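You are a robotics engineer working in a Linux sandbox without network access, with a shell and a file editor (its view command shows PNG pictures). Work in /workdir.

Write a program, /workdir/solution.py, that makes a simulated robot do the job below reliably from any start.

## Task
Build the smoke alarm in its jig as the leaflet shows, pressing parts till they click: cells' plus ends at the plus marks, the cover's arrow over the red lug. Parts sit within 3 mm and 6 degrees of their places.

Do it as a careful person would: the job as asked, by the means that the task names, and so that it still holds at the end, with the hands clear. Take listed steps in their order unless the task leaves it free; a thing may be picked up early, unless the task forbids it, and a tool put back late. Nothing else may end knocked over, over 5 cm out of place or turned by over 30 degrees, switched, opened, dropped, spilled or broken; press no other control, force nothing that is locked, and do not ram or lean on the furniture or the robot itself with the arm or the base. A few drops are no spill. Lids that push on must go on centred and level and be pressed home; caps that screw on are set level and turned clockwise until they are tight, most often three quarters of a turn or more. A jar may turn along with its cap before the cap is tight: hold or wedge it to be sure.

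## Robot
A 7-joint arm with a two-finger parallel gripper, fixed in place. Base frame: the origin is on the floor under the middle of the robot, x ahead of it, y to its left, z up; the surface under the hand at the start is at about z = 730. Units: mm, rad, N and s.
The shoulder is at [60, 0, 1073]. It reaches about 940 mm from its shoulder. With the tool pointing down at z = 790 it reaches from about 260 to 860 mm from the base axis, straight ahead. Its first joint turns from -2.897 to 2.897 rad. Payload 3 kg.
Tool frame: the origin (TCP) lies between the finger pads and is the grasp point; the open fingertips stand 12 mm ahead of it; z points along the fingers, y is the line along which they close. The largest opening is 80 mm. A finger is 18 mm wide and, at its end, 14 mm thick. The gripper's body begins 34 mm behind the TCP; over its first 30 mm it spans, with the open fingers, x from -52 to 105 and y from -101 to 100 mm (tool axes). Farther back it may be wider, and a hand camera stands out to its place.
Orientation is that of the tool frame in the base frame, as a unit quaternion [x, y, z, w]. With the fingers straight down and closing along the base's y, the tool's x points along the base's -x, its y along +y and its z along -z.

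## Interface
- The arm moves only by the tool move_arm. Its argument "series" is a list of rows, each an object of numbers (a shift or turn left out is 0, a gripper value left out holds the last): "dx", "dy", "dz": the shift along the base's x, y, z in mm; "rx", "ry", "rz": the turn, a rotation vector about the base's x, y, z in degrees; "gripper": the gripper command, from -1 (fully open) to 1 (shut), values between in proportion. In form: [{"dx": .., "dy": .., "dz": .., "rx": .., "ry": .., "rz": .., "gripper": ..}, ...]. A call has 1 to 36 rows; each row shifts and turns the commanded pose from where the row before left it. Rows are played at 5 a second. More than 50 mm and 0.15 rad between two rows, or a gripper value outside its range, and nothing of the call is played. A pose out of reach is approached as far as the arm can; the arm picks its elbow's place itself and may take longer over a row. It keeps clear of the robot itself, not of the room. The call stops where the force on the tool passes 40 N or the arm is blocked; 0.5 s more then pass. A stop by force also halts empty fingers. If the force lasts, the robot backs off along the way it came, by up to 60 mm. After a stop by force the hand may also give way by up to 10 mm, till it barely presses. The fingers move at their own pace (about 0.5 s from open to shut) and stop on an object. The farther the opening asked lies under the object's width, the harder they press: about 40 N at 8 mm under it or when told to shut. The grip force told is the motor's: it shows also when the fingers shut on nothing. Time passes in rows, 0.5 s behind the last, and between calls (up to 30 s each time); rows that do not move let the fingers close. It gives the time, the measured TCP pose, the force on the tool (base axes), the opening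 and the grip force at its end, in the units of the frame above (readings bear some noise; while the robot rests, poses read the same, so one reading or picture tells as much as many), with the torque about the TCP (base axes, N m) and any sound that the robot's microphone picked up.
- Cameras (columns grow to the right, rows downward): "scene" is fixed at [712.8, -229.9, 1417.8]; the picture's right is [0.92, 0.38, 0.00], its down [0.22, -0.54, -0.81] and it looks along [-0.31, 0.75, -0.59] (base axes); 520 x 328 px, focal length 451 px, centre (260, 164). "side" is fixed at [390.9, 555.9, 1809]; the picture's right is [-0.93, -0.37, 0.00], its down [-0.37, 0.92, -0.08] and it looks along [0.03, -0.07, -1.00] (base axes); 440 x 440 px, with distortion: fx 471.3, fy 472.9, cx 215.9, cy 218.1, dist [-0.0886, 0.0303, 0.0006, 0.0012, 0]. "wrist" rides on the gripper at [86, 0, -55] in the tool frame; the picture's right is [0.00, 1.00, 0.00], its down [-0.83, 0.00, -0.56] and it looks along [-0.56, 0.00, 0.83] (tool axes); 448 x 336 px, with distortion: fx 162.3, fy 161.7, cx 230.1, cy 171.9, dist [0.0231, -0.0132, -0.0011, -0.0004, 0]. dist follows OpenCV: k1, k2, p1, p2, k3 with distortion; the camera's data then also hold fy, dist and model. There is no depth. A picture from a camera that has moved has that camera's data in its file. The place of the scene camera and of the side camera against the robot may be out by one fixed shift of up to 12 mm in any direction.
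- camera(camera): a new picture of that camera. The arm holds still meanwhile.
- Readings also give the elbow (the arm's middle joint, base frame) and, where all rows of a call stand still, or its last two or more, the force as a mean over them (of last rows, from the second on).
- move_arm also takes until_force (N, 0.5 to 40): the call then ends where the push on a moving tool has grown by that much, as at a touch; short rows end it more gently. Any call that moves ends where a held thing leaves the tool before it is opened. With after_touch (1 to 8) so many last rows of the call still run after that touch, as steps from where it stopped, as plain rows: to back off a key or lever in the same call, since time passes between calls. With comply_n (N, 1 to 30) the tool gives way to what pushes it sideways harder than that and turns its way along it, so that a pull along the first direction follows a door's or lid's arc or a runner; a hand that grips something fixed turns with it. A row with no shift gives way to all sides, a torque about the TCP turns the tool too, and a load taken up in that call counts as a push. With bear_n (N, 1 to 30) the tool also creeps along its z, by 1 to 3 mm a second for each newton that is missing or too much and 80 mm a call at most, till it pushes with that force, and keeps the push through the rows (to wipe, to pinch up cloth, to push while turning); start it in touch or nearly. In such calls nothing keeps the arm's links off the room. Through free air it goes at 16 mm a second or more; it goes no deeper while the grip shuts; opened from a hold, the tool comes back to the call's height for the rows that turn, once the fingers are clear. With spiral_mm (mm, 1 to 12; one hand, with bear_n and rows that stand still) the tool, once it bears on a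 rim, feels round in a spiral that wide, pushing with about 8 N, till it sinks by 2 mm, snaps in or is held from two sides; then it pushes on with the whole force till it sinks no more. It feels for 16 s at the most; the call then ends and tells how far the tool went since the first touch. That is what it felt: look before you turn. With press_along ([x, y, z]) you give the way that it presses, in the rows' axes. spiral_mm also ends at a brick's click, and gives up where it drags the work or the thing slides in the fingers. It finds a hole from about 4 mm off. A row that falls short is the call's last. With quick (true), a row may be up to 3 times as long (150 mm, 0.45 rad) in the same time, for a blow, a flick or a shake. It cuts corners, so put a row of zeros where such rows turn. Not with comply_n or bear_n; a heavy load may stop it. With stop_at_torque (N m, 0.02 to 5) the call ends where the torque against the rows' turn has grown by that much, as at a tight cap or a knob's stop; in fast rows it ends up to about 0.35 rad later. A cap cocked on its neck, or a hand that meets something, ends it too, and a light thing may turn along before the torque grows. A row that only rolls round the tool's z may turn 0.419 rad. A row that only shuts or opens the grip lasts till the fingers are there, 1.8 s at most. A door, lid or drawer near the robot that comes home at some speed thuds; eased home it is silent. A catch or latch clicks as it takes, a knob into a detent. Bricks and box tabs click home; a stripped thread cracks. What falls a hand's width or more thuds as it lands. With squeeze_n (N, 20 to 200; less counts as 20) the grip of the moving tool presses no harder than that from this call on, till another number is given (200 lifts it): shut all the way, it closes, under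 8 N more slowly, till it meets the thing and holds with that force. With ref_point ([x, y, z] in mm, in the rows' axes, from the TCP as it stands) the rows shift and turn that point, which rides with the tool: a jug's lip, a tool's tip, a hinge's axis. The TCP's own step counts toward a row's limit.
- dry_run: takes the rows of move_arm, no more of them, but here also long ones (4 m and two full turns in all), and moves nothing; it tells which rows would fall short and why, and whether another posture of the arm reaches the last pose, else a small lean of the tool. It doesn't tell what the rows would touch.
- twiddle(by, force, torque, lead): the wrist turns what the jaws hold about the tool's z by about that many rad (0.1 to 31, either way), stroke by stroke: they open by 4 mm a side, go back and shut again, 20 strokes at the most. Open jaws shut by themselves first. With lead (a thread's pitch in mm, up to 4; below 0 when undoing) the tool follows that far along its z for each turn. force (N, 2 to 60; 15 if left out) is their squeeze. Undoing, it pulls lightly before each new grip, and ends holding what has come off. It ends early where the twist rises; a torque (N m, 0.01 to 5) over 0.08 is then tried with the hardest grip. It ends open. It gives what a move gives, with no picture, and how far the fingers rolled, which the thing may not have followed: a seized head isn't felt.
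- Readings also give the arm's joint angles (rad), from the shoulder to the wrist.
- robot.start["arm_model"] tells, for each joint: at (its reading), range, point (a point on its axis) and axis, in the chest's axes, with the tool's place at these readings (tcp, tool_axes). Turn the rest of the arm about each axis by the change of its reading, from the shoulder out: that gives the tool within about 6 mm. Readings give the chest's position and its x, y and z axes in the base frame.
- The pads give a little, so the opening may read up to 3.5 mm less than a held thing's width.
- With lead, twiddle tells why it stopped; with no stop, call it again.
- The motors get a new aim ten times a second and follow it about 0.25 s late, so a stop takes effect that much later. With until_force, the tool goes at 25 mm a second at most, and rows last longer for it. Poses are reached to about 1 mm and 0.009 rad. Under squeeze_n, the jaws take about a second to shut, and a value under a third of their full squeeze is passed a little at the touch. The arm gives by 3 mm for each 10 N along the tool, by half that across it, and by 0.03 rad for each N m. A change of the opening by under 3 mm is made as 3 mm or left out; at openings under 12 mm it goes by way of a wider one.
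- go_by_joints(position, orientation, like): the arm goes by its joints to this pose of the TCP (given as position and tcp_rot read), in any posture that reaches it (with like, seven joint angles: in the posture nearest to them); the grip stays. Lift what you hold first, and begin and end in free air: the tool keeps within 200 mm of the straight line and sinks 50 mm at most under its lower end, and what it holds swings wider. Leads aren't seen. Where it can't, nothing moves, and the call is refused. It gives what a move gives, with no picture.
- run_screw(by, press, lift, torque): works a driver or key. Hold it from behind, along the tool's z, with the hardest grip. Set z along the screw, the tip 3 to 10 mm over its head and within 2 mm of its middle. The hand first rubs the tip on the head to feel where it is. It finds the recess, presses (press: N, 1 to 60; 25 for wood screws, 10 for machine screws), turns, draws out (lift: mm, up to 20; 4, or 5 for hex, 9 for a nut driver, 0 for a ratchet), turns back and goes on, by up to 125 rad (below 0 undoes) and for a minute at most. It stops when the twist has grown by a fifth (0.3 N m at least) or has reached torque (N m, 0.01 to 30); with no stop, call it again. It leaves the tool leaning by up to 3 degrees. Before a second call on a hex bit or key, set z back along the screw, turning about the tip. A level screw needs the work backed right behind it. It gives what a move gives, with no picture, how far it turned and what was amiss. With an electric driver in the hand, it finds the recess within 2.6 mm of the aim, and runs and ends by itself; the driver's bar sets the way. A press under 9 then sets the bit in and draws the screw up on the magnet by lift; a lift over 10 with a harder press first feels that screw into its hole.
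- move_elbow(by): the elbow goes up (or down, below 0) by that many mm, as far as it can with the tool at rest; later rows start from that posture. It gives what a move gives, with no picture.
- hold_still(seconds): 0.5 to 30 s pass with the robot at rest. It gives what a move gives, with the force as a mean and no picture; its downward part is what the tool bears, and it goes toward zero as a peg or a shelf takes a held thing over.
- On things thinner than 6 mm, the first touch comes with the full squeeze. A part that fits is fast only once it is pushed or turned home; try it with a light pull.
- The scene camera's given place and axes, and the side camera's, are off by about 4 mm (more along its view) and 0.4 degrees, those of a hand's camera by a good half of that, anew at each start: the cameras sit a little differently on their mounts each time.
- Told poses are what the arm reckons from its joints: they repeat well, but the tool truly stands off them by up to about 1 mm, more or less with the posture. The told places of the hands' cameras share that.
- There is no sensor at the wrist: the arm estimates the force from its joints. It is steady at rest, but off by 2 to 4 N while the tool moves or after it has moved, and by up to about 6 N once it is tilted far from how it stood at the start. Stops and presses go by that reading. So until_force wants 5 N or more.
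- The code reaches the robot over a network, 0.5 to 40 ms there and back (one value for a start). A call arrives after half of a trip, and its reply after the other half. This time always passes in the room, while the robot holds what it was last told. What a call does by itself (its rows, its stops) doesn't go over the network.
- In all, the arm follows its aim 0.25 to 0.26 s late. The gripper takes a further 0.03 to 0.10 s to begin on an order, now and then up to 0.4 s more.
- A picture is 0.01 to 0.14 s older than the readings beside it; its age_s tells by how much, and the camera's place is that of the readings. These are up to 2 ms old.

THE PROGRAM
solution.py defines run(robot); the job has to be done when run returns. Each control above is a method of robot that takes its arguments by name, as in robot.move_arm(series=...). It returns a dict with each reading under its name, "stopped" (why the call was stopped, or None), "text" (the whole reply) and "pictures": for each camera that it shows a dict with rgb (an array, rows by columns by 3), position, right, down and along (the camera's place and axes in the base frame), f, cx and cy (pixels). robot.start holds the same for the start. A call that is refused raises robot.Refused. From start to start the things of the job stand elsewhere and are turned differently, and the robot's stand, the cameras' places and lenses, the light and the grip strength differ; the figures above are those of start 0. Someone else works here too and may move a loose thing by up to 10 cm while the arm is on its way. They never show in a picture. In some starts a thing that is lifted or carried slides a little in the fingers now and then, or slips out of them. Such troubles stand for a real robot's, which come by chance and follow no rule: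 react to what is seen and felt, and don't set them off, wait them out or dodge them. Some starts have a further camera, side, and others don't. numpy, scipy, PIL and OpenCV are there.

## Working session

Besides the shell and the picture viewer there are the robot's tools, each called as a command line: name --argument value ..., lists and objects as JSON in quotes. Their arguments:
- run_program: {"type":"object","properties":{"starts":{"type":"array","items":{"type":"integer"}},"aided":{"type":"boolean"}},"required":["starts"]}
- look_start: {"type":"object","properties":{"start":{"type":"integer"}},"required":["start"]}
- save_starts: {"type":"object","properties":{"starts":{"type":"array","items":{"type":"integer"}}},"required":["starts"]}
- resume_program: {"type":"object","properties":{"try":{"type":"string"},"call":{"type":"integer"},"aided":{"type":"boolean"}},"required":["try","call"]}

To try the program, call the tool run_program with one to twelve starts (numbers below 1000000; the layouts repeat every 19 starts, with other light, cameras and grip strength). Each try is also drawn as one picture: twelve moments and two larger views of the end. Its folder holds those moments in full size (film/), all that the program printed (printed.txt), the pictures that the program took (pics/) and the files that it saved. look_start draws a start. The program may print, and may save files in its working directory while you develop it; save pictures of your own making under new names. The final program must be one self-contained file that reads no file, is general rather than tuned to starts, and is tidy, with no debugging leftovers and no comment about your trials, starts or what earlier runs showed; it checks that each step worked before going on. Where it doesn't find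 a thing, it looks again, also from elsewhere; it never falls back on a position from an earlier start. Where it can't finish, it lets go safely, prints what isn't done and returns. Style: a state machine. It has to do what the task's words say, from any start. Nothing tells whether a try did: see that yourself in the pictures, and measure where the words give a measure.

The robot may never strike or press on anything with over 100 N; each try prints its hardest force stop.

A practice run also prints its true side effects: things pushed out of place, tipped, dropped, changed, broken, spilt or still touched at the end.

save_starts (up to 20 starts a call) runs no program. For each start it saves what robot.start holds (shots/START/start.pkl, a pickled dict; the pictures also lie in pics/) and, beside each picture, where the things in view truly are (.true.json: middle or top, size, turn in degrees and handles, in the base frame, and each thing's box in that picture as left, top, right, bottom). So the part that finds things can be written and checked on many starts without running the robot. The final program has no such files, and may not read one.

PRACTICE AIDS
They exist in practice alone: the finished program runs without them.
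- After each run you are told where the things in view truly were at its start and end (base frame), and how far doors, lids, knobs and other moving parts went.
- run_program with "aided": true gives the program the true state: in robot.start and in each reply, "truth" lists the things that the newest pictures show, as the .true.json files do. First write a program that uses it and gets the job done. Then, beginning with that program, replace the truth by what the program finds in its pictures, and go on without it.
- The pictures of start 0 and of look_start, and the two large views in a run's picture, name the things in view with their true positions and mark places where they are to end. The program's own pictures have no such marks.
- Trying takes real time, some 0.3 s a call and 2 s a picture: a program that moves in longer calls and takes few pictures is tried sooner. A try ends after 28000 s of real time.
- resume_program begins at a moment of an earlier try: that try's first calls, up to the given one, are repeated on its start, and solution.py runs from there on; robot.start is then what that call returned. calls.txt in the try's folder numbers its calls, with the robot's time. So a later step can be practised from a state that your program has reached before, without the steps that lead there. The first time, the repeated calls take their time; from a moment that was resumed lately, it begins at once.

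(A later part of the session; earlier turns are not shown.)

```bash
cd /workdir && cat src/h_find.py
```

```text
# ---------------------------------------------------------------- finding things in pictures

ON_SIDE, ON_EDGE, UPSIDE_DOWN = frame(pitch=90), frame(pitch=90) @ frame(yaw=90), frame(pitch=180)
USUAL_LAYS = {"cell": [ON_SIDE], "pipe": [ON_SIDE, frame()],
              **{kind: [ON_SIDE, frame()] for kind in TWO_WAY}}
OTHER_LAYS = {"cell": [], "shell": [], "cover": [], "board": [UPSIDE_DOWN], "jig": [], "screen": [ON_SIDE],
              "pipe": [UPSIDE_DOWN], **{kind: [ON_EDGE, UPSIDE_DOWN] for kind in TWO_WAY}}
SMALL = ("emitter", "receiver", "radio", "pipe", "button", "horn")
FLAT = ((0, 0),)
PROPS = {"board": FLAT + ((11, 0), (6, 6), (6, -6), (11, 11), (11, -11)),
         "cell": FLAT + ((3, 0), (4, 9), (4, -9), (8, 20), (8, -20))}
RED_MARKS = {"jig": ((-13, -76.5, 15.8), (13, -76.5, 15.8)), "shell": ((-3, -74.4, 5.2), (3, -74.4, 5.2)),
             "cover": ((0, -59.9, 29.3), (-40, -20.5, 29.3))}
CARVING_LEVELS = (0, 8, 16, 25, 35, 50, 65, 80, 100, 120, 140)
JITTER = np.vstack([np.zeros(6), np.random.default_rng(0).normal(size=(39, 6))])


def lays_of(kind, all_ways):
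    return USUAL_LAYS.get(kind, [frame()]) + (OTHER_LAYS.get(kind, [UPSIDE_DOWN, ON_SIDE]) if all_ways else [])


def thinned(points, count):
    return points[np.random.default_rng(0).permutation(len(points))[:count]]


class Template:
    """What a thing that lies one way looks like from above: points of each colour, and points around it."""

    def __init__(self, kind, lay):
        thing = Thing(kind, lay)
        self.colour = thing.solids[0].colour
        low, high = thing.outline.min(0), thing.outline.max(0)
        self.height = high[2] - low[2]
        gap = 2.5 + 0.25 * self.height
        x, y = np.mgrid[low[0] - 2 * gap:high[0] + 2 * gap, low[1] - 2 * gap:high[1] + 2 * gap]
        heights, met = thing.from_above(x, y)
        points = np.stack([x, y, np.where(met < 0, low[2] + self.height / 2, heights)], -1)
        colours = np.array([solid.colour for solid in thing.solids] + ["table"])[met]
        origin = np.r_[points[met >= 0].mean(0)[:2], low[2]]
        self.pose = frame(*-origin) @ lay
        self.size = math.sqrt((met >= 0).sum() / math.pi)
        self.shares = {colour: (colours == colour).sum() / (met >= 0).sum() for colour in sorted(set(colours[met >= 0]))}
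        self.patches = []
        for colour in self.shares:
            region = colours == colour
            core = ndimage.binary_erosion(region)
            weight = 1.0 if colour == self.colour else 0.5
            self.patches.append((colour, weight, thinned(points[core if core.sum() > 12 else region] - origin, int(80 * weight))))
        distance = ndimage.distance_transform_edt(met < 0)
        self.around = thinned(points[(distance > gap) & (distance < 1.6 * gap)] - origin, 60)
        length, breadth = high[:2] - low[:2]
        self.slides = [k * length / 9 for k in range(-3, 4) if abs(k) <= max(0.0, length / breadth - 0.55)]
        self.round = kind in ROUND and abs(lay[2, 2]) > 0.9


class SheetTemplate:
    """The lower part of the leaflet's white margin, and points just outside it."""
    colour = "paper"
    pose = frame(roll=62)

    def __init__(self):
        def margin(inset):
            return [(x, inset, 0) for x in np.linspace(-195, 195, 30)] + [
                (side * (210 - 1.5 * inset), y, 0) for side in (-1, 1) for y in np.linspace(10, 90, 10)]
        self.patches = [("paper", 1.0, apply(self.pose, margin(6)))]
        self.around = apply(self.pose, margin(-6))


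@lru_cache(maxsize=None)
def templates(kind, all_ways):
    return [Template(kind, lay) for lay in lays_of(kind, all_ways)]


class Evidence:
    """Pictures of the table, and what is still unexplained in them."""

    def __init__(self, views, table, decoys=()):
        self.views, self.table, self.decoys = views, table, decoys
        self.explained = [np.zeros(view.image.shape[:2], np.float32) for view in views]
        self.known = []
        self.maps = {}

    def claim(self, thing, supports=False):
        """Takes a thing as found. Where it may support others, only its own colours are explained."""
        self.known.append(thing)
        self.maps.clear()
        for view, explained in zip(self.views, self.explained):
            shown = view.render(thing.solids, thing.pose, thing.outline)
            if not supports:
                np.maximum(explained, widened((shown >= 0).astype(np.float32), 1), out=explained)
            for colour in {solid.colour for solid in thing.solids} if (shown >= 0).any() else ():
                region = np.isin(shown, [k for k, solid in enumerate(thing.solids) if solid.colour == colour])
                np.maximum(explained, widened(region.astype(np.float32), 2) * view.likeness(colour), out=explained)

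    def map(self, index, colour, palette):
        """The likeness to a colour, as against the thing's other colours and what is explained."""
        if (index, colour, palette) not in self.maps:
            view = self.views[index]
            like = view.likeness(colour)
            rivals = sum(view.likeness(other) ** 2 for other in palette) + 0.02
            self.maps[index, colour, palette] = like ** 2 / rivals * (like > self.explained[index])
        return self.maps[index, colour, palette]

    def seen(self, points, colour, palette, indices):
        """How much a two-dimensional array of points looks like a colour, over the pictures that show them."""
        total, weights = 0.0, 1e-3
        for index in indices:
            view = self.views[index]
            pixels = view.project(points)
            weight = view.inside(pixels) * view.sample(pixels, view.unblocked, cv2.INTER_NEAREST)
            weight = weight * np.minimum((view.eye[2] - self.table) ** 2 / ((points - view.eye) ** 2).sum(-1), 0.8)
            total = total + weight * view.sample(pixels, self.map(index, colour, palette), cv2.INTER_LINEAR)
            weights = weights + weight
        return total / weights

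    def best_views(self, point, count=3):
        indices = [index for index, view in enumerate(self.views) if view.sees(point)]
        return sorted(indices, key=lambda index: norm(self.views[index].eye - point))[:count]

    def candidates(self, template, palette, area, lift, count=5):
        """The places in an area where a blob of the template's colour and size is seen."""
        pitch = float(np.clip(template.size / 3, 2, 6))
        points, allowed = area.grid(pitch, self.table + lift + 0.7 * template.height, 2 * template.size)
        response, complete = 0.0, 1.0
        for colour, share in template.shares.items():
            if share > 0.07:
                seen = self.seen(points, colour, palette, range(len(self.views))).astype(np.float32)
                inner, outer = (cv2.GaussianBlur(seen, (0, 0), k * template.size / pitch) for k in (0.6, 1.5))
                response = response + inner - 0.8 * outer
                complete = complete * np.minimum(0.3 + widened(inner, 3) / (0.3 * share), 1.0)
        response = response * complete
        peaks = (response == ndimage.maximum_filter(response, 5)) & (response > 0.06) & allowed
        return points[peaks][np.argsort(-response[peaks])[:count]]

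    def match(self, template, palette, places, indices):
        """Scores rows of (x, y, z, yaw, pitch, roll) by how well the template's colours are seen there."""
        turns = Rotation.from_euler("ZYX", places[:, 3:], degrees=True).as_matrix().transpose(0, 2, 1)

        def mean(points, colour):
            return self.seen(points @ turns + places[:, None, :3], colour, palette, indices).mean(1)

        inside = sum(weight * mean(points, colour) for colour, weight, points in template.patches)
        return inside / sum(patch[1] for patch in template.patches) - 0.6 * mean(template.around, template.colour)

    def climb(self, template, palette, place, steps, indices):
        for scale in (1.0, 0.7, 0.5, 0.3):
            places = place + JITTER * steps * scale
            scores = self.match(template, palette, places, indices)
            place = places[scores.argmax()]
        return scores.max(), place

    def guesses(self, template, palette, point, props):
        """The best-matching poses of a template near a point, for two of its turns, with their scores.
        The props are the heights and tilts at which the thing may lie."""
        indices = self.best_views(point)
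        if not indices:
            return []
        shift = 1.5 + 0.12 * template.size
        steps = np.array([shift, shift, 0, 0 if template.round else 5, 0, 0])
        place = np.r_[point[:2], self.table + props[0][0], 0, 0, 0]
        if template.size > 50:
            place = self.climb(template, palette, place, steps, indices)[1]
        place[2] = self.table
        yaws = np.arange(0, 1 if template.round else 360, 3 if template.size > 50 else 9)
        places = np.array([[place + (*polar(slide, yaw), lift, yaw, tilt, 0) for yaw in yaws]
                           for lift, tilt in props for slide in template.slides])
        scores = np.array([self.match(template, palette, row, indices) for row in places])
        places, scores = places[scores.argmax(0), range(len(yaws))], scores.max(0)
        tops = np.flatnonzero(scores == ndimage.maximum_filter1d(scores, max(1, len(yaws) // 6), mode="wrap"))
        found = []
        for place in places[tops[np.argsort(-scores[tops])[:2]]]:
            score, place = self.climb(template, palette, place, steps, indices)
            for _ in props[1:3]:
                score, place = self.climb(template, palette, place, (2, 2, 2.5, 3, 4, 3), indices)
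            found.append((score, frame(*place) @ template.pose))
        return found

    def turned_to_marks(self, kind, pose):
        """The pose of a round thing, turned so that its red marks lie where most red is seen."""
        poses = [pose @ frame(yaw=yaw) for yaw in range(0, 360, 2)]
        points = np.array([apply(turned, RED_MARKS[kind]) for turned in poses])
        red = self.seen(points, "red", palette_of(kind), range(len(self.views))).mean(1)
        return poses[ndimage.gaussian_filter1d(red, 1.5, mode="wrap").argmax()]

    def fitted(self, kind, pose, propped):
        thing = Thing(kind, pose)
        views = [self.views[index] for index in self.best_views(thing.centre)]
        others = [(other.solids, other.pose) for other in self.known
                  if other.kind != "leaflet" and norm(other.centre - thing.centre) < 130]
        return fit(views, thing.solids, pose, (3, 3, 3, 6, 6, 8) if propped else (3, 3, 0, 0, 0, 8),
                   ground=ground_of(kind), others=others)

    def attached(self, thing, palette):
        """How much of a small thing's colour goes on beyond it, as a plug's lead does."""
        radius = np.linalg.norm(thing.outline[:, :2] - thing.centre[:2], axis=1).max()
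        rings = [[(*(thing.centre[:2] + polar(radius + gap, a)), self.table + 4) for a in range(0, 360, 4)] for gap in (14, 20, 26)]
        return self.seen(np.array(rings), thing.solids[0].colour, palette, self.best_views(thing.centre, 2)).max(1).min()

    def resemblance(self, thing):
        """How well the thing's colours, where its pose puts them, cover those that are seen in and around it."""
        palette = palette_of(thing.kind)
        colours = sorted({solid.colour for solid in thing.solids})
        shared, total = np.zeros(len(colours)), np.full(len(colours), 1e-3)
        for index in self.best_views(thing.centre):
            view = self.views[index]
            shown = view.render(thing.solids, thing.pose, thing.outline)
            margin = round(5 * view.focal[0] / norm(view.eye - thing.centre))
            window = (widened((shown >= 0).astype(np.uint8), margin) * view.unblocked > 0) & (self.explained[index] < 0.5)
            for k, colour in enumerate(colours):
                drawn = np.isin(shown[window], [n for n, solid in enumerate(thing.solids) if solid.colour == colour])
                seen = np.clip(2 * self.map(index, colour, palette)[window] - 0.5, 0, 1)
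                shared[k] += 2 * seen[drawn].sum()
                total[k] += seen.sum() + drawn.sum()
        weights = total ** 0.4
        return float(weights @ (shared / total) / weights.sum())

    def judged(self, kind, pose, propped):
        """A guess, fitted to the edges in the pictures and scored."""
        pose, edges = self.fitted(kind, pose, propped)
        thing = Thing(kind, level_cell(pose) if kind == "cell" else pose)
        thing.score = 0.6 * self.resemblance(thing) + 0.4 * edges - 0.06 * propped
        if kind in SMALL:
            thing.score -= 0.6 * self.attached(thing, palette_of(kind))
        return thing

    def find(self, kind, area, all_ways=False, props=None, expected=None):
        """The best find of a kind of thing in an area, scored from 0 to 1; None if there is no trace of it."""
        props, palette = props or PROPS.get(kind, FLAT), palette_of(kind)
        ways = templates(kind, all_ways)
        points = self.candidates(ways[0], palette, area, props[0][0])
        poses = [] if expected is None else [expected]
        for template in ways:
            guesses = sorted((guess for point in points for guess in self.guesses(template, palette, point, props)),
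                             key=lambda guess: -guess[0])
            poses += [pose for score, pose in guesses[:3] if score > 0.55 * guesses[0][0] > 0.05]
        finds = [self.judged(kind, pose, props != FLAT) for pose in poses]
        if props != FLAT:
            low = [thing for thing in finds if thing.centre[2] < self.table + ways[0].height / 2 + 3]
            finds += [self.judged(kind, resting(kind, thing.pose, self.table).pose, False) for thing in low]
        if kind in RED_MARKS and finds:
            finds.append(self.judged(kind, self.turned_to_marks(kind, best_of(finds).pose), props != FLAT))
        return best_of(thing for thing in finds if not any(
            decoy.kind == kind and norm(decoy.centre - thing.centre) < 25 for decoy in self.decoys))

    def find_raised(self, kind, area, top, expected=None):
        """The best find of a thing that may have fallen on others, which stand up to a top."""
        finds = [self.find(kind, area, True, ((lift, 0), (lift + 3, 12), (lift + 3, -12)), expected)
                 for lift in range(10, round(top - self.table) + 1, 11)]
        return best_of(finds + [self.find(kind, area, True)])

    def table_top(self, jig):
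        """The part of the table around the jig on which things may lie."""
        points = Area(jig, (-520, 560), (-330, 200)).grid(5, self.table)[0]
        bare = self.seen(points, "table", ("table",), range(len(self.views))) > 0.75
        labels = ndimage.label(ndimage.binary_opening(bare, iterations=2))[0]
        large = np.isin(labels, 1 + np.flatnonzero(np.bincount(labels.ravel())[1:] > 200))
        flat = np.ma.array(apply(inverse(jig), points), mask=np.repeat(~large[..., None], 3, -1))
        return Area(jig, *((np.ma.median(flat[..., k].min(k)) - 5, flat[..., k].max() + 5) for k in (0, 1)))

    def bare_places(self, area):
        """Places with bare table all round them."""
        points, allowed = area.grid(10, self.table, 10)
        bare = allowed & (self.seen(points, "table", ("table",), range(len(self.views))) > 0.5)
        return points[ndimage.binary_erosion(bare, np.ones((5, 5)))][:, :2]

    def shows(self, points, maps):
        """Whether any picture shows the points where its map is set."""
        shown = np.zeros(points.shape[:2], bool)
        for view, marked in zip(self.views, maps):
            pixels = view.project(points)
            shown |= view.inside(pixels) & (view.sample(pixels, marked * view.unblocked, cv2.INTER_NEAREST) > 0)
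        return shown

    def clutter(self, area, pitch=3):
        """All else that stands in an area, carved out of the space in which no picture shows table.
        Returns the map's corner, its heights, and where flat black trays lie."""
        corners = apply(area.pose, [(x, y, 0) for x in area.x for y in area.y])[:, :2]
        low, high = np.floor(corners.min(0)).astype(int), np.ceil(corners.max(0)).astype(int)
        x, y = np.mgrid[low[0]:high[0]:pitch, low[1]:high[1]:pitch] + pitch / 2
        points = np.stack([x, y, np.full(x.shape, self.table)], -1)
        local = apply(inverse(area.pose), points)
        table = [view.open_table for view in self.views]
        odd = [(view.likeness("table") < 0.3) & (explained < 0.2) for view, explained in zip(self.views, self.explained)]
        light = [marked & (view.shades[1] > -0.7) for view, marked in zip(self.views, odd)]

        def filled(level):
            return ~self.shows(points + (0, 0, level), table) & self.shows(points + (0, 0, level), odd)

        known = Relief([thing.patch for thing in self.known], self.table).heights(points.reshape(-1, 3), 1).reshape(x.shape)
        inside = (local[..., 0] == local[..., 0].clip(*area.x)) & (local[..., 1] == local[..., 1].clip(*area.y))
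        labels, count = ndimage.label(ndimage.binary_opening(inside & (known == 0) & filled(0), np.ones((2, 2))))
        dark = ndimage.mean(~self.shows(points, light), labels, range(count + 1)) > 0.4
        trays = dark[labels] & (labels > 0)
        standing = ndimage.binary_closing((labels > 0) & ~trays, np.ones((13, 13)), border_value=1) & inside & (known == 0)
        heights = np.zeros(x.shape, np.float32)
        for level, above in zip(CARVING_LEVELS, CARVING_LEVELS[1:]):
            heights[ndimage.binary_opening(standing & filled(level), np.ones((3, 3)))] = self.table + above
        return low, *(grid.repeat(pitch, 0).repeat(pitch, 1) for grid in (heights, trays))

    def find_leaflet(self, jig):
        """The leaflet, which leans somewhere behind the jig."""
        template, palette, indices = SheetTemplate(), ("paper", "table"), range(len(self.views))
        places = np.array([(*apply(jig, (x, y, 0)), heading(jig[:3, 0]) + turn, 0, 0)
                           for x in range(-200, 201, 40) for y in range(100, 221, 8) for turn in range(-9, 10, 3)])
        place = places[self.match(template, palette, places, indices).argmax()]
        for spread in (15, 5):
            score, place = self.climb(template, palette, place, np.array([spread, spread, 0, 1, 0, 0]), indices)
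        return Thing("leaflet", frame(*place) @ template.pose, score)


def unusual(thing):
    """Whether a thing lies otherwise than it is commonly put down."""
    return thing.kind != "cell" and not any(abs(thing.pose[2, :3] @ lay[2, :3]) > 0.8 and thing.pose[2, 2] > -0.8
                                            for lay in lays_of(thing.kind, False))


def best_of(finds):
    return max((thing for thing in finds if thing), key=lambda thing: thing.score - 0.06 * unusual(thing), default=None)


def palette_of(kind):
    """A thing's own colours, and those that could be taken for them."""
    rivals = {"table", "black", "lettering"} if kind == "cell" else {"table", "black"}
    return tuple(sorted({solid.colour for solid in MODELS[kind]} | rivals))


def ground_of(kind):
    """The colour taken to lie behind a thing's outline; a cell may lie on light or dark."""
    return "mesh" if kind == "cell" else "table"


@dataclass
class Area:
    """A rectangle on the table, given in a frame."""
    pose: np.ndarray
    x: tuple
    y: tuple

    def grid(self, pitch, height, border=0.0):
        """Its points at a height, with a border around it, and which of them are its own and within the arm's reach."""
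        x, y = np.mgrid[self.x[0] - border:self.x[1] + border:pitch, self.y[0] - border:self.y[1] + border:pitch]
        points = apply(self.pose, np.stack([x, y, 0 * x], -1))
        points[..., 2] = height
        radius = np.linalg.norm(points[..., :2], axis=-1)
        return points, (radius > 300) & (radius < 930) & (x == x.clip(*self.x)) & (y == y.clip(*self.y))


def around(point, half):
    return Area(frame(*point), (-half, half), (-half, half))
```

```bash
cd /workdir && cat src/i_bench.py src/j_survey.py src/k_job.py
```

```text
# ---------------------------------------------------------------- the workplace

TRAY_RIM, TRAY_FLOOR = 11.0, 0.5
CRUISING = 50.0


class Bench:
    """Knows what lies where, and moves the hand among it."""

    def __init__(self, robot):
        self.robot = robot
        self.arm = Arm(robot)
        self.mount = CAMERA_MOUNT
        self.things = {}
        self.seated = set()
        self.handled = set()
        self.decoys = []
        self.clutter = []
        self.trays = {}
        self.bare = np.zeros((0, 2))

    @property
    def jig(self):
        return self.things["jig"].pose

    @property
    def table(self):
        return self.jig[2, 3]

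    @property
    def loose(self):
        return [name for name in self.things if name not in self.seated and name not in ("jig", "leaflet")]

    @property
    def work_top(self):
        return max(self.things[name].outline[:, 2].max() for name in self.seated | {"jig"})

    def over_jig(self, thing, radius):
        return np.linalg.norm(thing.outline[:, :2] - self.jig[:2, 3], axis=1).min() < radius

    def relief(self, without=(), tray=TRAY_RIM):
        patches = [thing.patch for name, thing in self.things.items() if name not in without]
        return Relief(patches + self.clutter + self.trays.get(tray, []), self.table)

    def evidence(self, views, without=()):
        evidence = Evidence(views, self.table, self.decoys)
        for name, thing in self.things.items():
            if name not in without:
                evidence.claim(thing, supports=name == "jig" or name in self.seated)
        return evidence

    def neighbours(self, point, without=None, radius=130):
        return [(thing.solids, thing.pose) for name, thing in self.things.items()
                if name not in (without, "leaflet") and norm(thing.centre - point) < radius]

    def picture(self):
        reading = self.robot.camera(camera="wrist")
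        self.arm.listen(reading)
        return View(reading["pictures"]["wrist"], self.arm.width, self.mount)

    def reaches(self, tool):
        return self.arm.kinematics.reaches(tool) and self.arm.kinematics.reaches(shifted(tool, z=35))

    def route(self, goal, opening, load):
        """Waypoints up, across and down to the goal: as low as the things on the way allow,
        and round the leaflet if need be."""
        start, relief = self.arm.aim, self.relief()
        hanging = np.vstack([finger_points(0, round(max(opening or 0, self.arm.width)))[::3], load])
        lowest = max(start[2, 3], goal[2, 3], self.table + CRUISING + hanging[:, 2].max() - 1)
        for height in lowest + np.arange(0, 200, 10):
            ends = [shifted(pose, z=height - pose[2, 3]) for pose in (start, goal)]
            upright = [tool_pose(*stance(pose)[:4]) for pose in ends]
            for retreat in (0, 50, 110):
                aside = [shifted(pose, *(-retreat * self.jig[:3, 1])) for pose in upright]
                if retreat and min(norm(pose[:2, 3]) for pose in aside) < NEAR_BASE - 20:
                    aside = [a if norm(a[:2, 3]) > NEAR_BASE - 20 else b for a, b in zip(aside, upright)]
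                way = [ends[0], upright[0], *aside, upright[1], ends[1]]
                if all(relief.passes(apply(pose, HAND_BODY), apply(pose, hanging)) for pose in through(way, 12, 6)):
                    return way + [goal]
        raise Setback("no free way for the hand")

    def travel(self, goal, opening=None, load=np.zeros((0, 3))):
        way = self.route(goal, opening, load)
        if opening is not None and abs(opening - self.arm.width) > 2 and way[0][2, 3] > self.arm.aim[2, 3] + 1:
            self.go(way[0])
        self.go(*way, opening=opening, rest=1)

    def go(self, *poses, **options):
        if not self.arm.move(*poses, **options):
            raise Setback(f"the arm stopped: {self.arm.stopped}")

    def untwist(self):
        """Brings the elbow upright again, high over the front of the jig."""
        perch = apply(self.jig, (0, -40, 160))
        perch[:2] *= max(1.0, 480 / norm(perch[:2]))
        pose = tool_pose(*perch, bearing(perch) + 45)
        self.travel(pose)
        self.arm.repose(pose)

    def viewpoint(self, point, yaw, height, relief):
        """A pose with the camera nearly over a point, as low as there is room for; None if there is none."""
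        for extras in ((0, 15, 35), (60, 100)):
            for beyond, extra in itertools.product((45, 10, 80), extras):
                tool = tool_pose(*(point[:2] + polar(beyond, yaw)), self.table + height + extra, yaw)
                if (norm(tool[:2, 3]) > NEAR_BASE - 15 and relief.passes(apply(tool, HAND_BODY), apply(tool, finger_points(0, 40)))
                        and self.arm.kinematics.reaches(tool)):
                    return tool
        return None

    def look_at(self, point, height, count=2):
        """Close pictures of a point, as low as may be and from directions well apart."""
        relief = self.relief()
        tools = {turn: self.viewpoint(point, bearing(point) + turn, height, relief) for turn in range(-90, 181, 30)}
        turns = [turn for turn in tools if tools[turn] is not None]
        if not turns:
            raise Setback("no room for the camera")
        now = wrist_turn(self.arm.aim)

        def cost(choice):
            apart = min((abs(wrap(a - b)) for a, b in itertools.combinations(choice, 2)), default=0)
            travel = choice[-1] - choice[0] + min(abs(now - choice[0]), abs(now - choice[-1]))
            return sum(tools[turn][2, 3] for turn in choice) + 0.1 * travel - min(apart, 120)

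        choice = min(itertools.combinations(turns, min(count, len(turns))), key=cost)
        views = []
        for turn in choice if abs(now - choice[0]) < abs(now - choice[-1]) else choice[::-1]:
            self.travel(tools[turn], 40)
            views.append(self.picture())
        return views

    def spots(self, near, relief):
        """Bare places on the table with room around them, the nearest first."""
        ring = np.array([(*polar(r, a), self.table + 1) for r in (0, 12, 24) for a in range(0, 360, 20)])
        order = np.argsort(np.linalg.norm(self.bare - near[:2], axis=1))
        return (spot for spot in self.bare[order]
                if NEAR_BASE < norm(spot) < 760 and relief.gap(ring + (*spot, 0), -1) > 0)

# ---------------------------------------------------------------- getting to know the workplace

TABLE_ABOUT = 730.0
SCAN_HEIGHT = 1100.0
CALIBRATION_POSTS = ((70, -40, 150, 0), (0, 0, 85, -80), (0, 0, 85, 10), (0, 0, 85, 100), (0, 0, 85, 190), (-70, -40, 170, 100))
SURVEY_POSTS = ([(x, -90, 90) for x in (-250, -85, 85, 250)] + [(x, -40, 180) for x in (290, 120, -50, -220)])
LARGEST_FIRST = ("cover", "shell", "board", "cap", "chamber", "lid", "screen", "horn", "first cell", "second cell",
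                 "radio", "emitter", "receiver", "pipe", "button")


def kind_of(name):
    return name.split()[-1]


def spot_jig(bench):
    """Looks round from high up, from one station after another, until the jig is seen."""
    here = bench.arm.pose[:2, 3]
    for station in [here] + [polar(520, bearing(here) + swing) for swing in (-45, 45, -90, 0)]:
        for turn in (0, 150, -90):
            bench.go(tool_pose(*station, SCAN_HEIGHT, bearing(station) + turn), opening=80, rest=1)
            jig = Evidence([bench.picture()], TABLE_ABOUT).find("jig", around((0, 0, 0), 930))
            if jig and jig.score > 0.55:
                return jig
    raise Setback("the jig is nowhere to be seen")


def free_spot_on_jig(view, jig):
    """A place on the jig's plate with nothing lying near it."""
    def bareness(at):
        ring = [[(*np.add(at, polar(r, a)), JIG_TOP) for a in range(0, 360, 20)] for r in range(0, 31, 6)]
        return view.sample(view.project(apply(jig, ring)), view.likeness("navy")).mean() - norm(at) / 1000
    return apply(jig, (*max([(0, 0)] + [polar(35, a) for a in range(0, 360, 45)], key=bareness), JIG_TOP))


def measure_jig(bench, guess):
    """Finds the jig's exact place, its height by touch, and how the wrist camera sits."""
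    arm, at = bench.arm, guess.pose[:2, 3]
    bench.go(tool_pose(*at, SCAN_HEIGHT, bearing(at)), tool_pose(*at, 1000, bearing(at)), rest=1)
    overview = bench.picture()
    seen = Evidence([overview], TABLE_ABOUT).find("jig", around((*at, 0), 120))
    if not seen or seen.score < 0.5:
        raise Setback("the jig is not where it seemed to be")
    jig = fit([overview], JIG, seen.pose, (5, 5, 15, 0, 0, 3))[0]
    views = []
    for x, y, height, turn in CALIBRATION_POSTS:
        bench.go(tool_pose(*apply(jig, (x, y, height)), bearing(at) + turn), rest=1)
        views.append(bench.picture())
    spot = free_spot_on_jig(views[-1], jig)
    bench.go(*(tool_pose(*spot[:2], spot[2] + height, bearing(at) + 90) for height in (100, 30)), opening=0, rest=1)
    touched = arm.feel_down(40)
    table = arm.pose[2, 3] - FINGERTIP - JIG_TOP
    arm.rise(90)
    if not touched:
        raise Setback("the jig's plate was not felt")
    bench.mount, jig, score = calibrate(views, shifted(jig, z=table - jig[2, 3]))
    if score < 0.5:
        raise Setback("the jig's pictures do not agree")
    bench.things["jig"] = Thing("jig", jig)


def survey_views(bench):
    """Pictures of the whole table from two directions."""
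    views = []
    for x, y, turn in SURVEY_POSTS:
        place = apply(bench.jig, (x, y, 210))
        place[:2] *= np.clip(norm(place[:2]), NEAR_BASE + 20, 780) / norm(place[:2])
        tool = tool_pose(*place, heading(bench.jig[:3, 0]) + turn, 10)
        bench.go(shifted(bench.arm.aim, z=max(0.0, place[2] - bench.arm.aim[2, 3])), tool, opening=80, rest=1)
        views.append(bench.picture())
    return views


def survey(bench):
    """Finds all loose parts, the leaflet, and whatever else stands on the table."""
    evidence = bench.evidence(survey_views(bench), without=bench.loose + ["leaflet"])
    things = {name: thing for name, thing in bench.things.items() if name == "jig" or name in bench.seated}
    area = evidence.table_top(bench.jig)
    for name in ("leaflet",) + LARGEST_FIRST:
        if name not in things:
            found = (evidence.find_leaflet(bench.jig) if name == "leaflet"
                     else evidence.find(kind_of(name), area, name in bench.handled))
            if found and found.score > 0.3:
                things[name] = found
                evidence.claim(found)
    corner, heights, trays = evidence.clutter(area)
    bench.things, bench.bare = things, evidence.bare_places(area)
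    bench.clutter = [height_patch(corner, heights)]
    bench.trays = {height: [height_patch(corner, trays * (bench.table + height))] for height in (TRAY_RIM, TRAY_FLOOR)}

# ---------------------------------------------------------------- the job

@dataclass
class Step:
    """A part, what it sits on, and its seat there."""
    name: str
    kind: str
    base: str
    seat: np.ndarray
    clicks: bool = True


STEPS_OF_LEAFLET = [
    Step("shell", "shell", "jig", frame(z=JIG_TOP), False),
    Step("board", "board", "shell", frame(z=8), False),
    Step("chamber", "chamber", "board", frame(z=1.7)),
    Step("emitter", "emitter", "chamber", frame(-8, 0, 2.2)),
    Step("receiver", "receiver", "chamber", frame(8, 0, 2.2)),
    Step("pipe", "pipe", "board", frame(-40.2, -20.5, 1.7)),
    Step("radio", "radio", "board", frame(44.85, -11, 1.7)),
    Step("horn", "horn", "board", frame(-43.1, 4, 1.7)),
    Step("screen", "screen", "chamber", frame(), False),
    Step("lid", "lid", "screen", frame(z=23.2)),
    Step("first cell", "cell", "shell", frame(-0.6, 47, 10) @ CELL_FLAT),
    Step("second cell", "cell", "shell", frame(-0.6, -47, 10) @ CELL_FLAT),
    Step("cover", "cover", "shell", frame(z=6.8)),
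    Step("button", "button", "cover", frame(45.2, -20, 29.3)),
    Step("cap", "cap", "cover", frame(z=29.6)),
]


RELEASE = 6.0
CELL_DROP = 7.6


@dataclass
class Plan:
    """How to take a part; with a lean it is set down on the table, without it goes to its seat."""
    grip: Grip
    lean: float = None


def strain(tool):
    return abs(wrist_turn(tool) - 45)


class Planner:
    """Chooses grips and places for which the hand has room and the arm has reach."""

    def __init__(self, bench, step, without, tray=TRAY_RIM):
        self.bench, self.step = bench, step
        self.relief = bench.relief(without, tray)

    def seating(self, grip):
        """The hand's room and the tool's pose where it puts the part on its seat, turned so as to have most room."""
        kind = self.step.kind
        seat = self.bench.things[self.step.base].pose @ self.step.seat
        turns = range(0, 360, 15) if kind in ROUND else (0, 180) if kind in TWO_WAY else (0,)
        tools = [seat @ frame(yaw=turn) @ grip.tool for turn in turns]
        drop = CELL_DROP if kind == "cell" else 0.0
        rated = [(self.relief.room(shifted(tool, z=drop), grip.width, grip.width + RELEASE), tool) for tool in tools]
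        rated.sort(key=lambda pair: (-min(pair[0], 7), strain(pair[1])))
        return next(((room, tool) for room, tool in rated if room and self.bench.reaches(tool)), (0, None))

    def takings(self, thing, grips):
        """The grips that can be had on a thing, the roomiest first, each with its room."""
        rated = [(self.relief.room(thing.pose @ grip.tool, grip.width, grip.opening), grip) for grip in grips]
        rated.sort(key=lambda pair: (-min(pair[0], 7), strain(thing.pose @ pair[1].tool)))
        return ((room, grip) for room, grip in rated if room and self.bench.reaches(thing.pose @ grip.tool))

    def direct(self, thing):
        best, most = None, 0
        for room, grip in self.takings(thing, GRIPS[thing.kind]):
            if min(room, 4) <= most:
                break
            room = min(room, self.seating(grip)[0], 4)
            if room > most:
                best, most = Plan(grip), room
        return best

    def turning(self, thing):
        options = list(turning_grips(thing, self.bench.table))
        for room, grip in self.takings(thing, [grip for grip, _ in options]):
            if room >= 2:
                return Plan(grip, next(lean for other, lean in options if other is grip))
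        return None

    def onward(self, thing):
        """A plan that brings the step's part nearer to its seat from where it lies, if there is one."""
        return self.direct(thing) if right_way_up(thing) else self.turning(thing)

    def shifting(self, thing):
        """A plan that only moves a thing elsewhere."""
        for skew, lean in itertools.product((0, 10, 20, 30), (0, 30, -25)):
            for _, grip in self.takings(thing, list(shifting_grips(thing, self.bench.table, lean, skew))):
                return Plan(grip, lean)
        return None

    def parking(self, kind, held, plan, near, avoid):
        """The tool's pose that sets a held part down on a free place, away from some points.
        If it is the step's own part, a place from which the work can go on comes first."""
        table, upright = self.bench.table, tool_pose(0, 0, 0, 0, plan.lean)
        if kind in PROPS:
            upright = resting(kind, upright @ held, table).pose @ inverse(held)
        shape = Thing(kind, upright @ held)
        foot = np.r_[shape.centre[:2], shape.outline[:, 2].min()]
        spots = (spot for spot in self.bench.spots(near, self.relief) if all(norm(spot - point[:2]) > 90 for point in avoid))
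        turns = sorted(range(-90, 196, 15), key=lambda turn: abs(turn - (110 if plan.lean < 0 else 45)))
        moves = (frame(*spot, table, bearing(spot) + turn) @ frame(*-foot)
                 for spot in itertools.islice(spots, 0, None, 3) for turn in turns)
        tools = (move @ upright for move in moves if self.relief.gap(apply(move, shape.outline), -1) > -1)
        free = (tool for tool in tools
                if self.relief.room(tool, plan.grip.width, plan.grip.opening) >= 7 and self.bench.reaches(tool))
        first = None
        for tool in itertools.islice(free, 150):
            if kind != self.step.kind or self.onward(resting(kind, tool @ held, table)):
                return tool
            first = tool if first is None else first
        if first is None:
            raise Setback("no free place on the table")
        return first
```

```bash
cd /workdir && cat harness.py tmp/rp.py pc.py lg.sh sm.py ed.py build.py
```

```text
import sys; sys.path.insert(0,'/workdir')
import warnings; warnings.filterwarnings("ignore")
import core,time,traceback,pickle
from core import *
from dev import TN,P
class Spy:
    def __init__(s,r):
        s.r=r; s.start=r.start; s.Refused=r.Refused; s.n=0; s.pics=0; s.truth=[]; s.f=open('log.txt','w'); s.t=0; s.views=[]
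    def log(s,*x): print('%d'%s.n,*x,file=s.f,flush=True)
    def __getattr__(s,k):
        f=getattr(s.r,k)
        def g(**kw):
            s.n+=1; r=f(**kw); s.t=r.get('time',s.t)
            if k=='camera': s.pics+=1; s.truth=r.get('truth',[])
            st=r.get('stopped') or next((x for x in r if x.startswith('out of reach')),None)
            if r.get('heard'): s.log('    heard',r['heard'],'F',r.get('ft_force'))
            if st and not ('until_force' in kw and 'left' not in st and 'block' not in st): s.log('    STOP',st[:110],r.get('ft_force'),'w',r.get('width'))
            return r
        return g
def off(spy,kind,pose):
    t=Thing(kind,pose); U=[u for u in spy.truth if u['name']==TN.get(kind)]
    if not U: return ''
    u=min(U,key=lambda u:norm(np.array(u['centre'])-t.centre)); return 'truth d%s yaw %s tilt %s z%s'%(np.round(np.array(u['centre'])-t.centre,1),u['yaw'],u['tilt'],u['foot_top_z'])
def run(robot,tweak=None,state=None):
    spy=Spy(robot); job=core.Job(spy); L=spy.log; a=job.arm; b=job.bench
    def wrapm(obj,name,after=None,before=None):
        f=getattr(obj,name)
        def g(*x,**k):
            if before: before(*x,**k)
            r=f(*x,**k)
            if after: after(r,*x,**k)
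            return r
        g.__name__=name; setattr(obj,name,g)
    def dump(n):
        pickle.dump(dict(things={k:(t.kind,t.pose,t.score) for k,t in b.things.items()},mount=b.mount,seated=b.seated,bare=b.bare,offsets=job.offsets,todo=len(job.todo)),open(f'st{spy.n}.pkl','wb'))
    for n in 'prepare survey locate search choose pick park insert press verify recover finish'.split():
        def bef(n=n):
            L(n.upper(),job.subject,'t%.0f p%d q3 %.1f'%(spy.t,spy.pics,a.joints[2]))
            if n in('locate','survey'): dump(n)
        wrapm(job,n,before=bef)
    wrapm(job,'survey',lambda r:np.savez_compressed(f'clutter{spy.n}',low=b.clutter[0][0],h=b.clutter[0][1][0].astype(np.float16)))
    wrapm(job,'survey',lambda r:L('  ',' '.join('%s %.2f'%(k,t.score) for k,t in b.things.items() if t.score<.6),'missing',[k for k in LARGEST_FIRST if k not in b.things]))
    wrapm(job,'locate',lambda r:job.subject in b.things and L('  ',P(b.things[job.subject].pose),'%.2f'%b.things[job.subject].score,off(spy,job.kind,b.things[job.subject].pose)))
    wrapm(job,'choose',lambda r:job.plan and L('   lean',job.plan.lean,'w',round(job.plan.grip.width,1)))
    def fiv(r,v,p,lee):
        d=(inverse(v.tool)@r[0])-(inverse(v.tool)@p); L('   hand %.2f'%r[1],np.round(d[:3,3],1),np.round(np.degrees(v.tool[:3,:3].T@turn_between(p,r[0])),1),'w',a.width,off(spy,job.kind,r[0]))
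    wrapm(job,'fit_in_view',fiv)
    wrapm(job,'has_moved',lambda r,t,v:L('   moved',r,'%.2f'%(b.evidence([v],[job.subject]).resemblance(t) if v.sees(t.centre) else -1),'%.2f'%core.Job.fit_in_view(job,v,t.pose,(1,1,0,0,0,1))[1],off(spy,job.kind,t.pose)))
    ref=[0]
    def setref(t): ref[0]=t[2,3]
    wrapm(job,'lower',before=setref); wrapm(job,'pressing_pose',lambda r:setref(r[0]))
    wrapm(a,'feel_down',lambda r,*x:L('   feel',r,'z %.1f dz %.1f'%(a.pose[2,3],a.pose[2,3]-ref[0]),'F',a.force.round(0)))
    wrapm(job,'push',lambda r,f:L('   pushed',f,'dz %.1f'%(a.pose[2,3]-ref[0])))
    f0=core.fit
    def fit2(*x,**k):
        r=f0(*x,**k); who=sys._getframe(1)
        if who.f_code.co_name in('verify','look_at_work'):
            st=who.f_locals['step']; L('  ',who.f_code.co_name.replace('look_at_work','refit'),st.name,'%.2f'%r[1],P(inverse(b.things[st.base].pose@st.seat)@r[0]),off(spy,st.kind,r[0]) if who.f_code.co_name=='verify' else '')
        return r
    core.fit=fit2; core.print=lambda *x:L('>>',*x)
    if state:
        S=pickle.load(open(state,'rb')); b.things={k:Thing(*v) for k,v in S['things'].items()}; b.mount=S['mount']; b.seated=S['seated']; job.offsets=S['offsets']; job.todo=job.todo[-S['todo']:]; job.begin_step(); job.prepare=lambda:job.survey
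    if tweak: tweak(job,spy)
    try: job.run()
    except Exception: L(traceback.format_exc()); print('CRASH')
    print('left',len(job.todo))
import sys,glob,json,pickle,cv2,re; sys.path.insert(0,'/workdir')
import warnings; warnings.filterwarnings("ignore")
import core
from core import *
from dev import P
def rdir(r): return glob.glob('/workdir/runs/%s'%r)[0]
def picnos(r): return sorted(int(f.split('/')[-1].split('_')[0]) for f in glob.glob(rdir(r)+'/pics/*_wrist.png'))[1:]
def calls(r): return [int(l.split()[0]) for l in open(rdir(r)+'/calls.txt') if l.split()[-1]=='camera']
def picfile(r,n): return rdir(r)+'/pics/%03d_wrist'%picnos(r)[calls(r).index(n)]
def view(r,n,width=80,mount=CAMERA_MOUNT):
    f=picfile(r,n); j=json.load(open(f+'.json')); j['rgb']=cv2.imread(f+'.png')[...,::-1]
    return View(j,width,mount)
class R:
    Refused=KeyError
    def __init__(s): s.start=pickle.load(open('/workdir/shots/0/start.pkl','rb'))
def bench(r,n):
    S=pickle.load(open(rdir(r)+'/st%d.pkl'%n,'rb')); b=Bench(R())
    b.things={k:Thing(*v) for k,v in S['things'].items()}; b.mount=S['mount']; b.seated=S['seated']
    for k in('clutter','trays','bare'):
        if k in S: setattr(b,k,S[k])
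    return b,S
def resurvey(b,r,ns):
    V=[view(r,n,80,b.mount) for n in ns]; core.survey_views=lambda b:V; survey(b); return V
def draw_relief(b,f='/workdir/tmp/a.png',without=(),half=(420,260),c=(0,0),s=1.5):
    rel=b.relief(without); y,x=np.mgrid[c[1]+half[1]:c[1]-half[1]:-1/s,c[0]-half[0]:c[0]+half[0]:1/s]
    h=rel.heights(apply(b.jig,np.c_[x.ravel(),y.ravel(),0*x.ravel()]),0).reshape(x.shape)
    im=cv2.applyColorMap(np.clip((h-b.table)*4+20,0,255).astype(np.uint8),cv2.COLORMAP_JET); im[h==0]=255
    cv2.imwrite(f,im)
import sys; sys.path.insert(0,'/workdir/tmp')
from rp import *
# usage: pc.py RUN call,call,..|a-b [x0 y0 x1 y1 scale]  (call numbers as in log.txt)
r=sys.argv[1]; C=calls(r); sel=[]
for w in sys.argv[2].split(','):
    a,b=(w.split('-')*2)[:2]; sel+=[n for n in C if int(a)<=n<=int(b)]
x0,y0,x1,y1,s=[int(x) for x in sys.argv[3:8]] if len(sys.argv)>3 else (0,0,448,336,1)
ims=[]
for n in sel:
    im=cv2.resize(cv2.imread(picfile(r,n)+'.png')[y0:y1,x0:x1],None,fx=s,fy=s,interpolation=cv2.INTER_CUBIC)
    cv2.putText(im,str(n),(3,14),0,.5,(0,0,255),1); ims.append(im)
n=max(1,min(len(ims),1500//ims[0].shape[1]))
while len(ims)%n: ims.append(0*ims[0])
cv2.imwrite('/workdir/tmp/a.png',np.vstack([np.hstack(ims[i:i+n]) for i in range(0,len(ims),n)]))
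f () 
{ 
    awk -v a=$2 -v b=$3 '$1>=a && $1<=b' runs/$1/log.txt | cut -c1-135 | grep -v "refit\|LOCATE\|CHOOSE\|PICK\|PARK\|INSERT\|VERIFY\|PRESS"
}
import sys,glob,re
# condensed log: one line per part
for D in sorted(glob.glob('/workdir/runs/%s*'%sys.argv[1])):
    L=open(D+'/log.txt').read().split('\n'); print('==',D.split('/')[-1]); out=[]; st=''; nf=0
    for l in L:
        w=l.split()
        if len(w)<2 or not w[0].isdigit():
            if l.strip(): out.append('\n!'+l[:120])
            continue
        k=w[1]
        if k.isupper() and k!='STOP':
            if nf>1: out.append('hops%d'%(nf-1))
            nf=0; st=k
            if k in('SURVEY','SEARCH','PARK','RECOVER') or k=='PRESS' and w[2] not in('shell','board','screen','first','second','pipe'): out.append(k.lower()+'@'+w[0])
        elif k=='feel' and st=='INSERT': nf+=1
        elif k=='>>':
            t=l.split('>> ')[1]
            if t.endswith('seated'):
                if out: print('  ',t[:-8],w[0],' '.join(out))
                out=[]
            elif not t.startswith('not done'): out.append('<<'+t[:60]+'>>')
        elif k=='STOP': out.append('STOP@'+w[0]+' '+' '.join(w[2:14]).replace('the force on the tool','F'))
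        elif k=='heard' and w[2]!='snap': out.append('heard '+w[2])
        elif k=='hand':
            d=[float(x) for x in re.findall(r'-?\d+\.\d*',l.split('[',1)[1].split('w')[0])]
            if float(w[2])<0.4 and st=='INSERT' or max(map(abs,d[:3]))>1.7 or max(map(abs,d[3:]))>2.5: out.append('hand@%s %s %s'%(w[0],w[2],d))
        elif 'missing' in l and '[]' not in l: out.append(l.split('missing')[1])
        elif st=='LOCATE' and k[0]=='[' and float(l.split('] ')[1].split()[0])<0.65: out.append('score@'+w[0]+' '+l.split('] ')[1].split()[0])
    if out: print('   END',' '.join(out)[:520])
def sub(f,a,b,n=1):
    f='/workdir/src/'+f if '/' not in f else f
    s=open(f).read(); assert a in s,(f,a); assert n==0 or s.count(a)==1,('many',f,a); open(f,'w').write(s.replace(a,b))
import glob,sys
src=''.join(open(f).read() for f in sorted(glob.glob('/workdir/src/*.py')))
open('/workdir/core.py','w').write(src)
if len(sys.argv)>1: open('/workdir/solution.py','w').write(src)
```

```bash
cd /workdir && python3 sm.py 028 | cut -c1-420
```

```text
== 028_start43
   shell 71 survey@19
   chamber 166 survey@104 hops2
   emitter 327 <<emitter: it has moved>> recover@174 survey@177 park@207 park@231 park@257 park@279
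   receiver 408 park@344 park@369
   pipe 500 park@426
   END park@517 <<radio: no free place on the table>> recover@517 park@518 <<radio: no free place on the table>> recover@518 park@519 <<radio: no free place on the table>> recover@519 park@520 <<radio: no free place on the table>> recover@520 park@521 <<radio: no free place on the table>> recover@521 park@522 <<radio: no free place on the table>> recover@522 park@523 <<radio: no free place on the table>> recover@523 
== 028_start44
   shell 139 survey@19 <<shell: it is not in its seat>> <<shell: it is not in its seat>> hand@121 0.68 [2.4, -0.6, -1.8, -1.4, 0.5, -1.8]
   board 191 survey@139
   chamber 249 survey@195
   emitter 326 park@262 park@283
   receiver 386 park@340
   pipe 450 park@403 hops1
   END park@467 park@488 <<radio: no free place on the table>> recover@488 park@489 <<radio: no free place on the table>> recover@489 park@490 <<radio: no free place on the table>> recover@490 park@491 <<radio: no free place on the table>> recover@491 park@492 <<radio: no free place on the table>> recover@492 park@493 <<radio: no free place on the table>> recover@493 park@494 <<radio: no free place on the table>> rec
== 028_start45
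   shell 71 survey@19
   emitter 228 park@163 park@184 STOP@211 stopped in row 2: F passed its limit press@215
   receiver 300 park@240 park@262
   END park@317 <<pipe: no free place on the table>> recover@317 park@318 <<pipe: no free place on the table>> recover@318 park@319 <<pipe: no free place on the table>> recover@319 park@320 <<pipe: no free place on the table>> recover@320 park@321 <<pipe: no free place on the table>> recover@321 park@322 <<pipe: no free place on the table>> recover@322 park@323 <<pipe: no free place on the table>> recover@323 park@32
== 028_start46
   shell 70 survey@19
   board 169 <<board: it is not in its seat>> park@121
   chamber 234 survey@169 press@218
   emitter 319 park@251 park@273
   receiver 407 park@336 park@361
   END park@421 <<pipe: no free place on the table>> recover@421 park@422 <<pipe: no free place on the table>> recover@422 park@423 <<pipe: no free place on the table>> recover@423 park@424 <<pipe: no free place on the table>> recover@424 park@425 <<pipe: no free place on the table>> recover@425 park@426 <<pipe: no free place on the table>> recover@426 park@427 <<pipe: no free place on the table>> recover@427 park@42
== 028_start47
   shell 114 survey@19 hops3 <<shell: it is not in its seat>>
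   board 216 survey@114 hand@150 0.21 [0.3, 0.2, 0.5, -0.5, 1.5, -0.2] hops5 <<board: it is not in its seat>>
   chamber 271 survey@216
   emitter 453 park@286 STOP@287 stopped in row 6: the held thing left the tool; the commanded <<emitter: it slipped out of the fingers>> recover@287 survey@290 park@323 STOP@324 stopped in row 6: the held thing left the tool; the commanded <<emitter: it slipped out of the fingers>> recover@324 survey@327 park@360 park@385 park@411
   receiver 535 park@470 hand@472 0.95 [0.5, -0.1, -0.1, 0.1, 3.2, -0.1] park@494
   pipe 608 park@552
   END park@622 hand@624 0.76 [-0.1, 0.0, 2.0, -0.0, -1.1, 0.0] park@647 hand@671 0.06 [0.0, 0.0, 0.0, -0.0, 0.1, 0.0] <<radio: it does not go into its seat>> hops24 recover@767 park@768 <<radio: something lies where it was to go>> recover@771 park@772 <<radio: something lies where it was to go>> recover@775 park@776 <<radio: something lies where it was to go>> recover@780 park@781 <<radio: something lies where it wa
== 028_start48
   shell 70 survey@19 hops1
   chamber 159 survey@103
   emitter 244 park@176 park@201
   receiver 423 park@261 park@286 park@309 park@330 park@355 hand@357 0.91 [0.4, -0.0, -0.2, 0.0, 2.7, 0.0] park@380
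   pipe 516 park@440 park@465
   radio 581 park@533
   screen 791 <<screen: it does not go into its seat>> hops24 recover@732 park@733 hops2
   second cell 946 survey@880
   cap 1061 hops2
== 028_start49
   shell 103 survey@19 <<shell: it is not in its seat>> hand@85 0.76 [2.2, -0.6, -1.1, -0.9, 0.8, -1.6]
   board 154 survey@103 score@125 0.63
   END survey@154 search@174 <<chamber: the fingers met something on the way down>> recover@205 survey@208 search@228 <<chamber: the fingers met something on the way down>> recover@259 survey@262 search@282 <<chamber: the fingers met something on the way down>> recover@312 survey@315 search@335 <<chamber: the fingers met something on the way down>>
== 028_start50
   shell 69 survey@19
   chamber 153 survey@102
   emitter 240 park@170 park@195
   receiver 340 park@257 park@283 press@323
   pipe 407 park@357
   radio 502 park@421 park@446 press@485
   screen 710 <<screen: it does not go into its seat>> hops24 recover@650 park@651 hops2
   END park@805 <<second cell: no free place on the table>> recover@805 park@806 <<second cell: no free place on the table>> recover@806 park@807 <<second cell: no free place on the table>> recover@807 park@808 <<second cell: no free place on the table>> recover@808 park@809 <<second cell: no free place on the table>> recover@809 park@810 <<second cell: no free place on the table>> recover@810 park@811 <<second cell:
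```

```bash
cd /workdir && . ./lg.sh; f 028_start45 200 228; echo; f 028_start46 196 234; grep -n "force" runs/028_start46/log.txt | head; echo; sed -n 205,213p runs/028_start45/calls.txt; ls runs/028_start45 | grep -v "^st\|clutter"
```

```text
200    feel False z 749.2 dz -13.0 F [ 0. -2.  0.]
203    hand 0.97 [-0.4  0.9 -0.4] [-0.1 -0.4  0.1] w 11.0 truth d[1.7 0.7 1.1] yaw 137.0 tilt 0 z[730.0, 749.0]
206    hand 0.92 [ 0.1  0.1 -0. ] [-0.1  0.3  0. ] w 11.0 truth d[1.3 0.1 0.3] yaw 136.0 tilt 1 z[769.0, 788.0]
208    feel True z 772.1 dz 1.4 F [ 1. -1.  0.]
211     STOP stopped in row 2: the force on the tool passed its limit at 40 N (the readings are from after the stop); the c [0.3, -1.5,
212    pushed 21 dz 1.6
221     heard snap F [0.3, -0.2, -2.0]
221    feel True z 783.1 dz 1.2 F [ 0. -0. -2.]
222    pushed 38 dz 1.4
228    verify emitter 0.87 [-0.03 -0.19 1.36 | 0.8 0.4 -0.6] truth d[ 1.   1.3 -0.8] yaw 136.0 tilt 0 z[752.0, 771.0]
228 >> emitter: seated

197    moved False 0.80 0.82 truth d[1.2 0.9 0.2] yaw -93.0 tilt 0 z[730.0, 740.0]
198    feel False z 744.8 dz -23.6 F [ 0. -1.  0.]
201    hand 0.71 [-0.1  0.7 -0.1] [-0.1  0.  -0.7] w 37.5 truth d[0.4 0.8 0.1] yaw -93.0 tilt 0 z[730.0, 741.0]
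204    hand 0.72 [0.1 0.2 0. ] [-0.4  0.5  0. ] w 37.5 truth d[0.4 0.4 0.9] yaw -47.0 tilt 0 z[766.0, 777.0]
209    feel True z 765.9 dz 1.4 F [1. 0. 0.]
215    pushed 21 dz 1.5
222    feel True z 770.2 dz -1.1 F [ 0. -0.  2.]
227     heard snap F [-1.7, -3.6, 21.0]
228    pushed 38 dz -2.2
234    verify chamber 0.76 [-0.13 -0.00 0.28 | -1.6 0.4 0.3] truth d[0.5 0.4 0.2] yaw -47.0 tilt 0 z[750.0, 760.0]
234 >> chamber: seated

205 271.9 s move_arm
206 271.9 s camera
207 272.9 s move_arm
208 274.7 s move_arm
209 275.8 s move_arm
210 276.9 s move_arm
211 277.8 s move_arm
212 278.5 s move_arm
213 279.4 s move_arm
calls.txt
film
film.png
log.txt
pics
printed.txt
solution.py
sounds.txt
```

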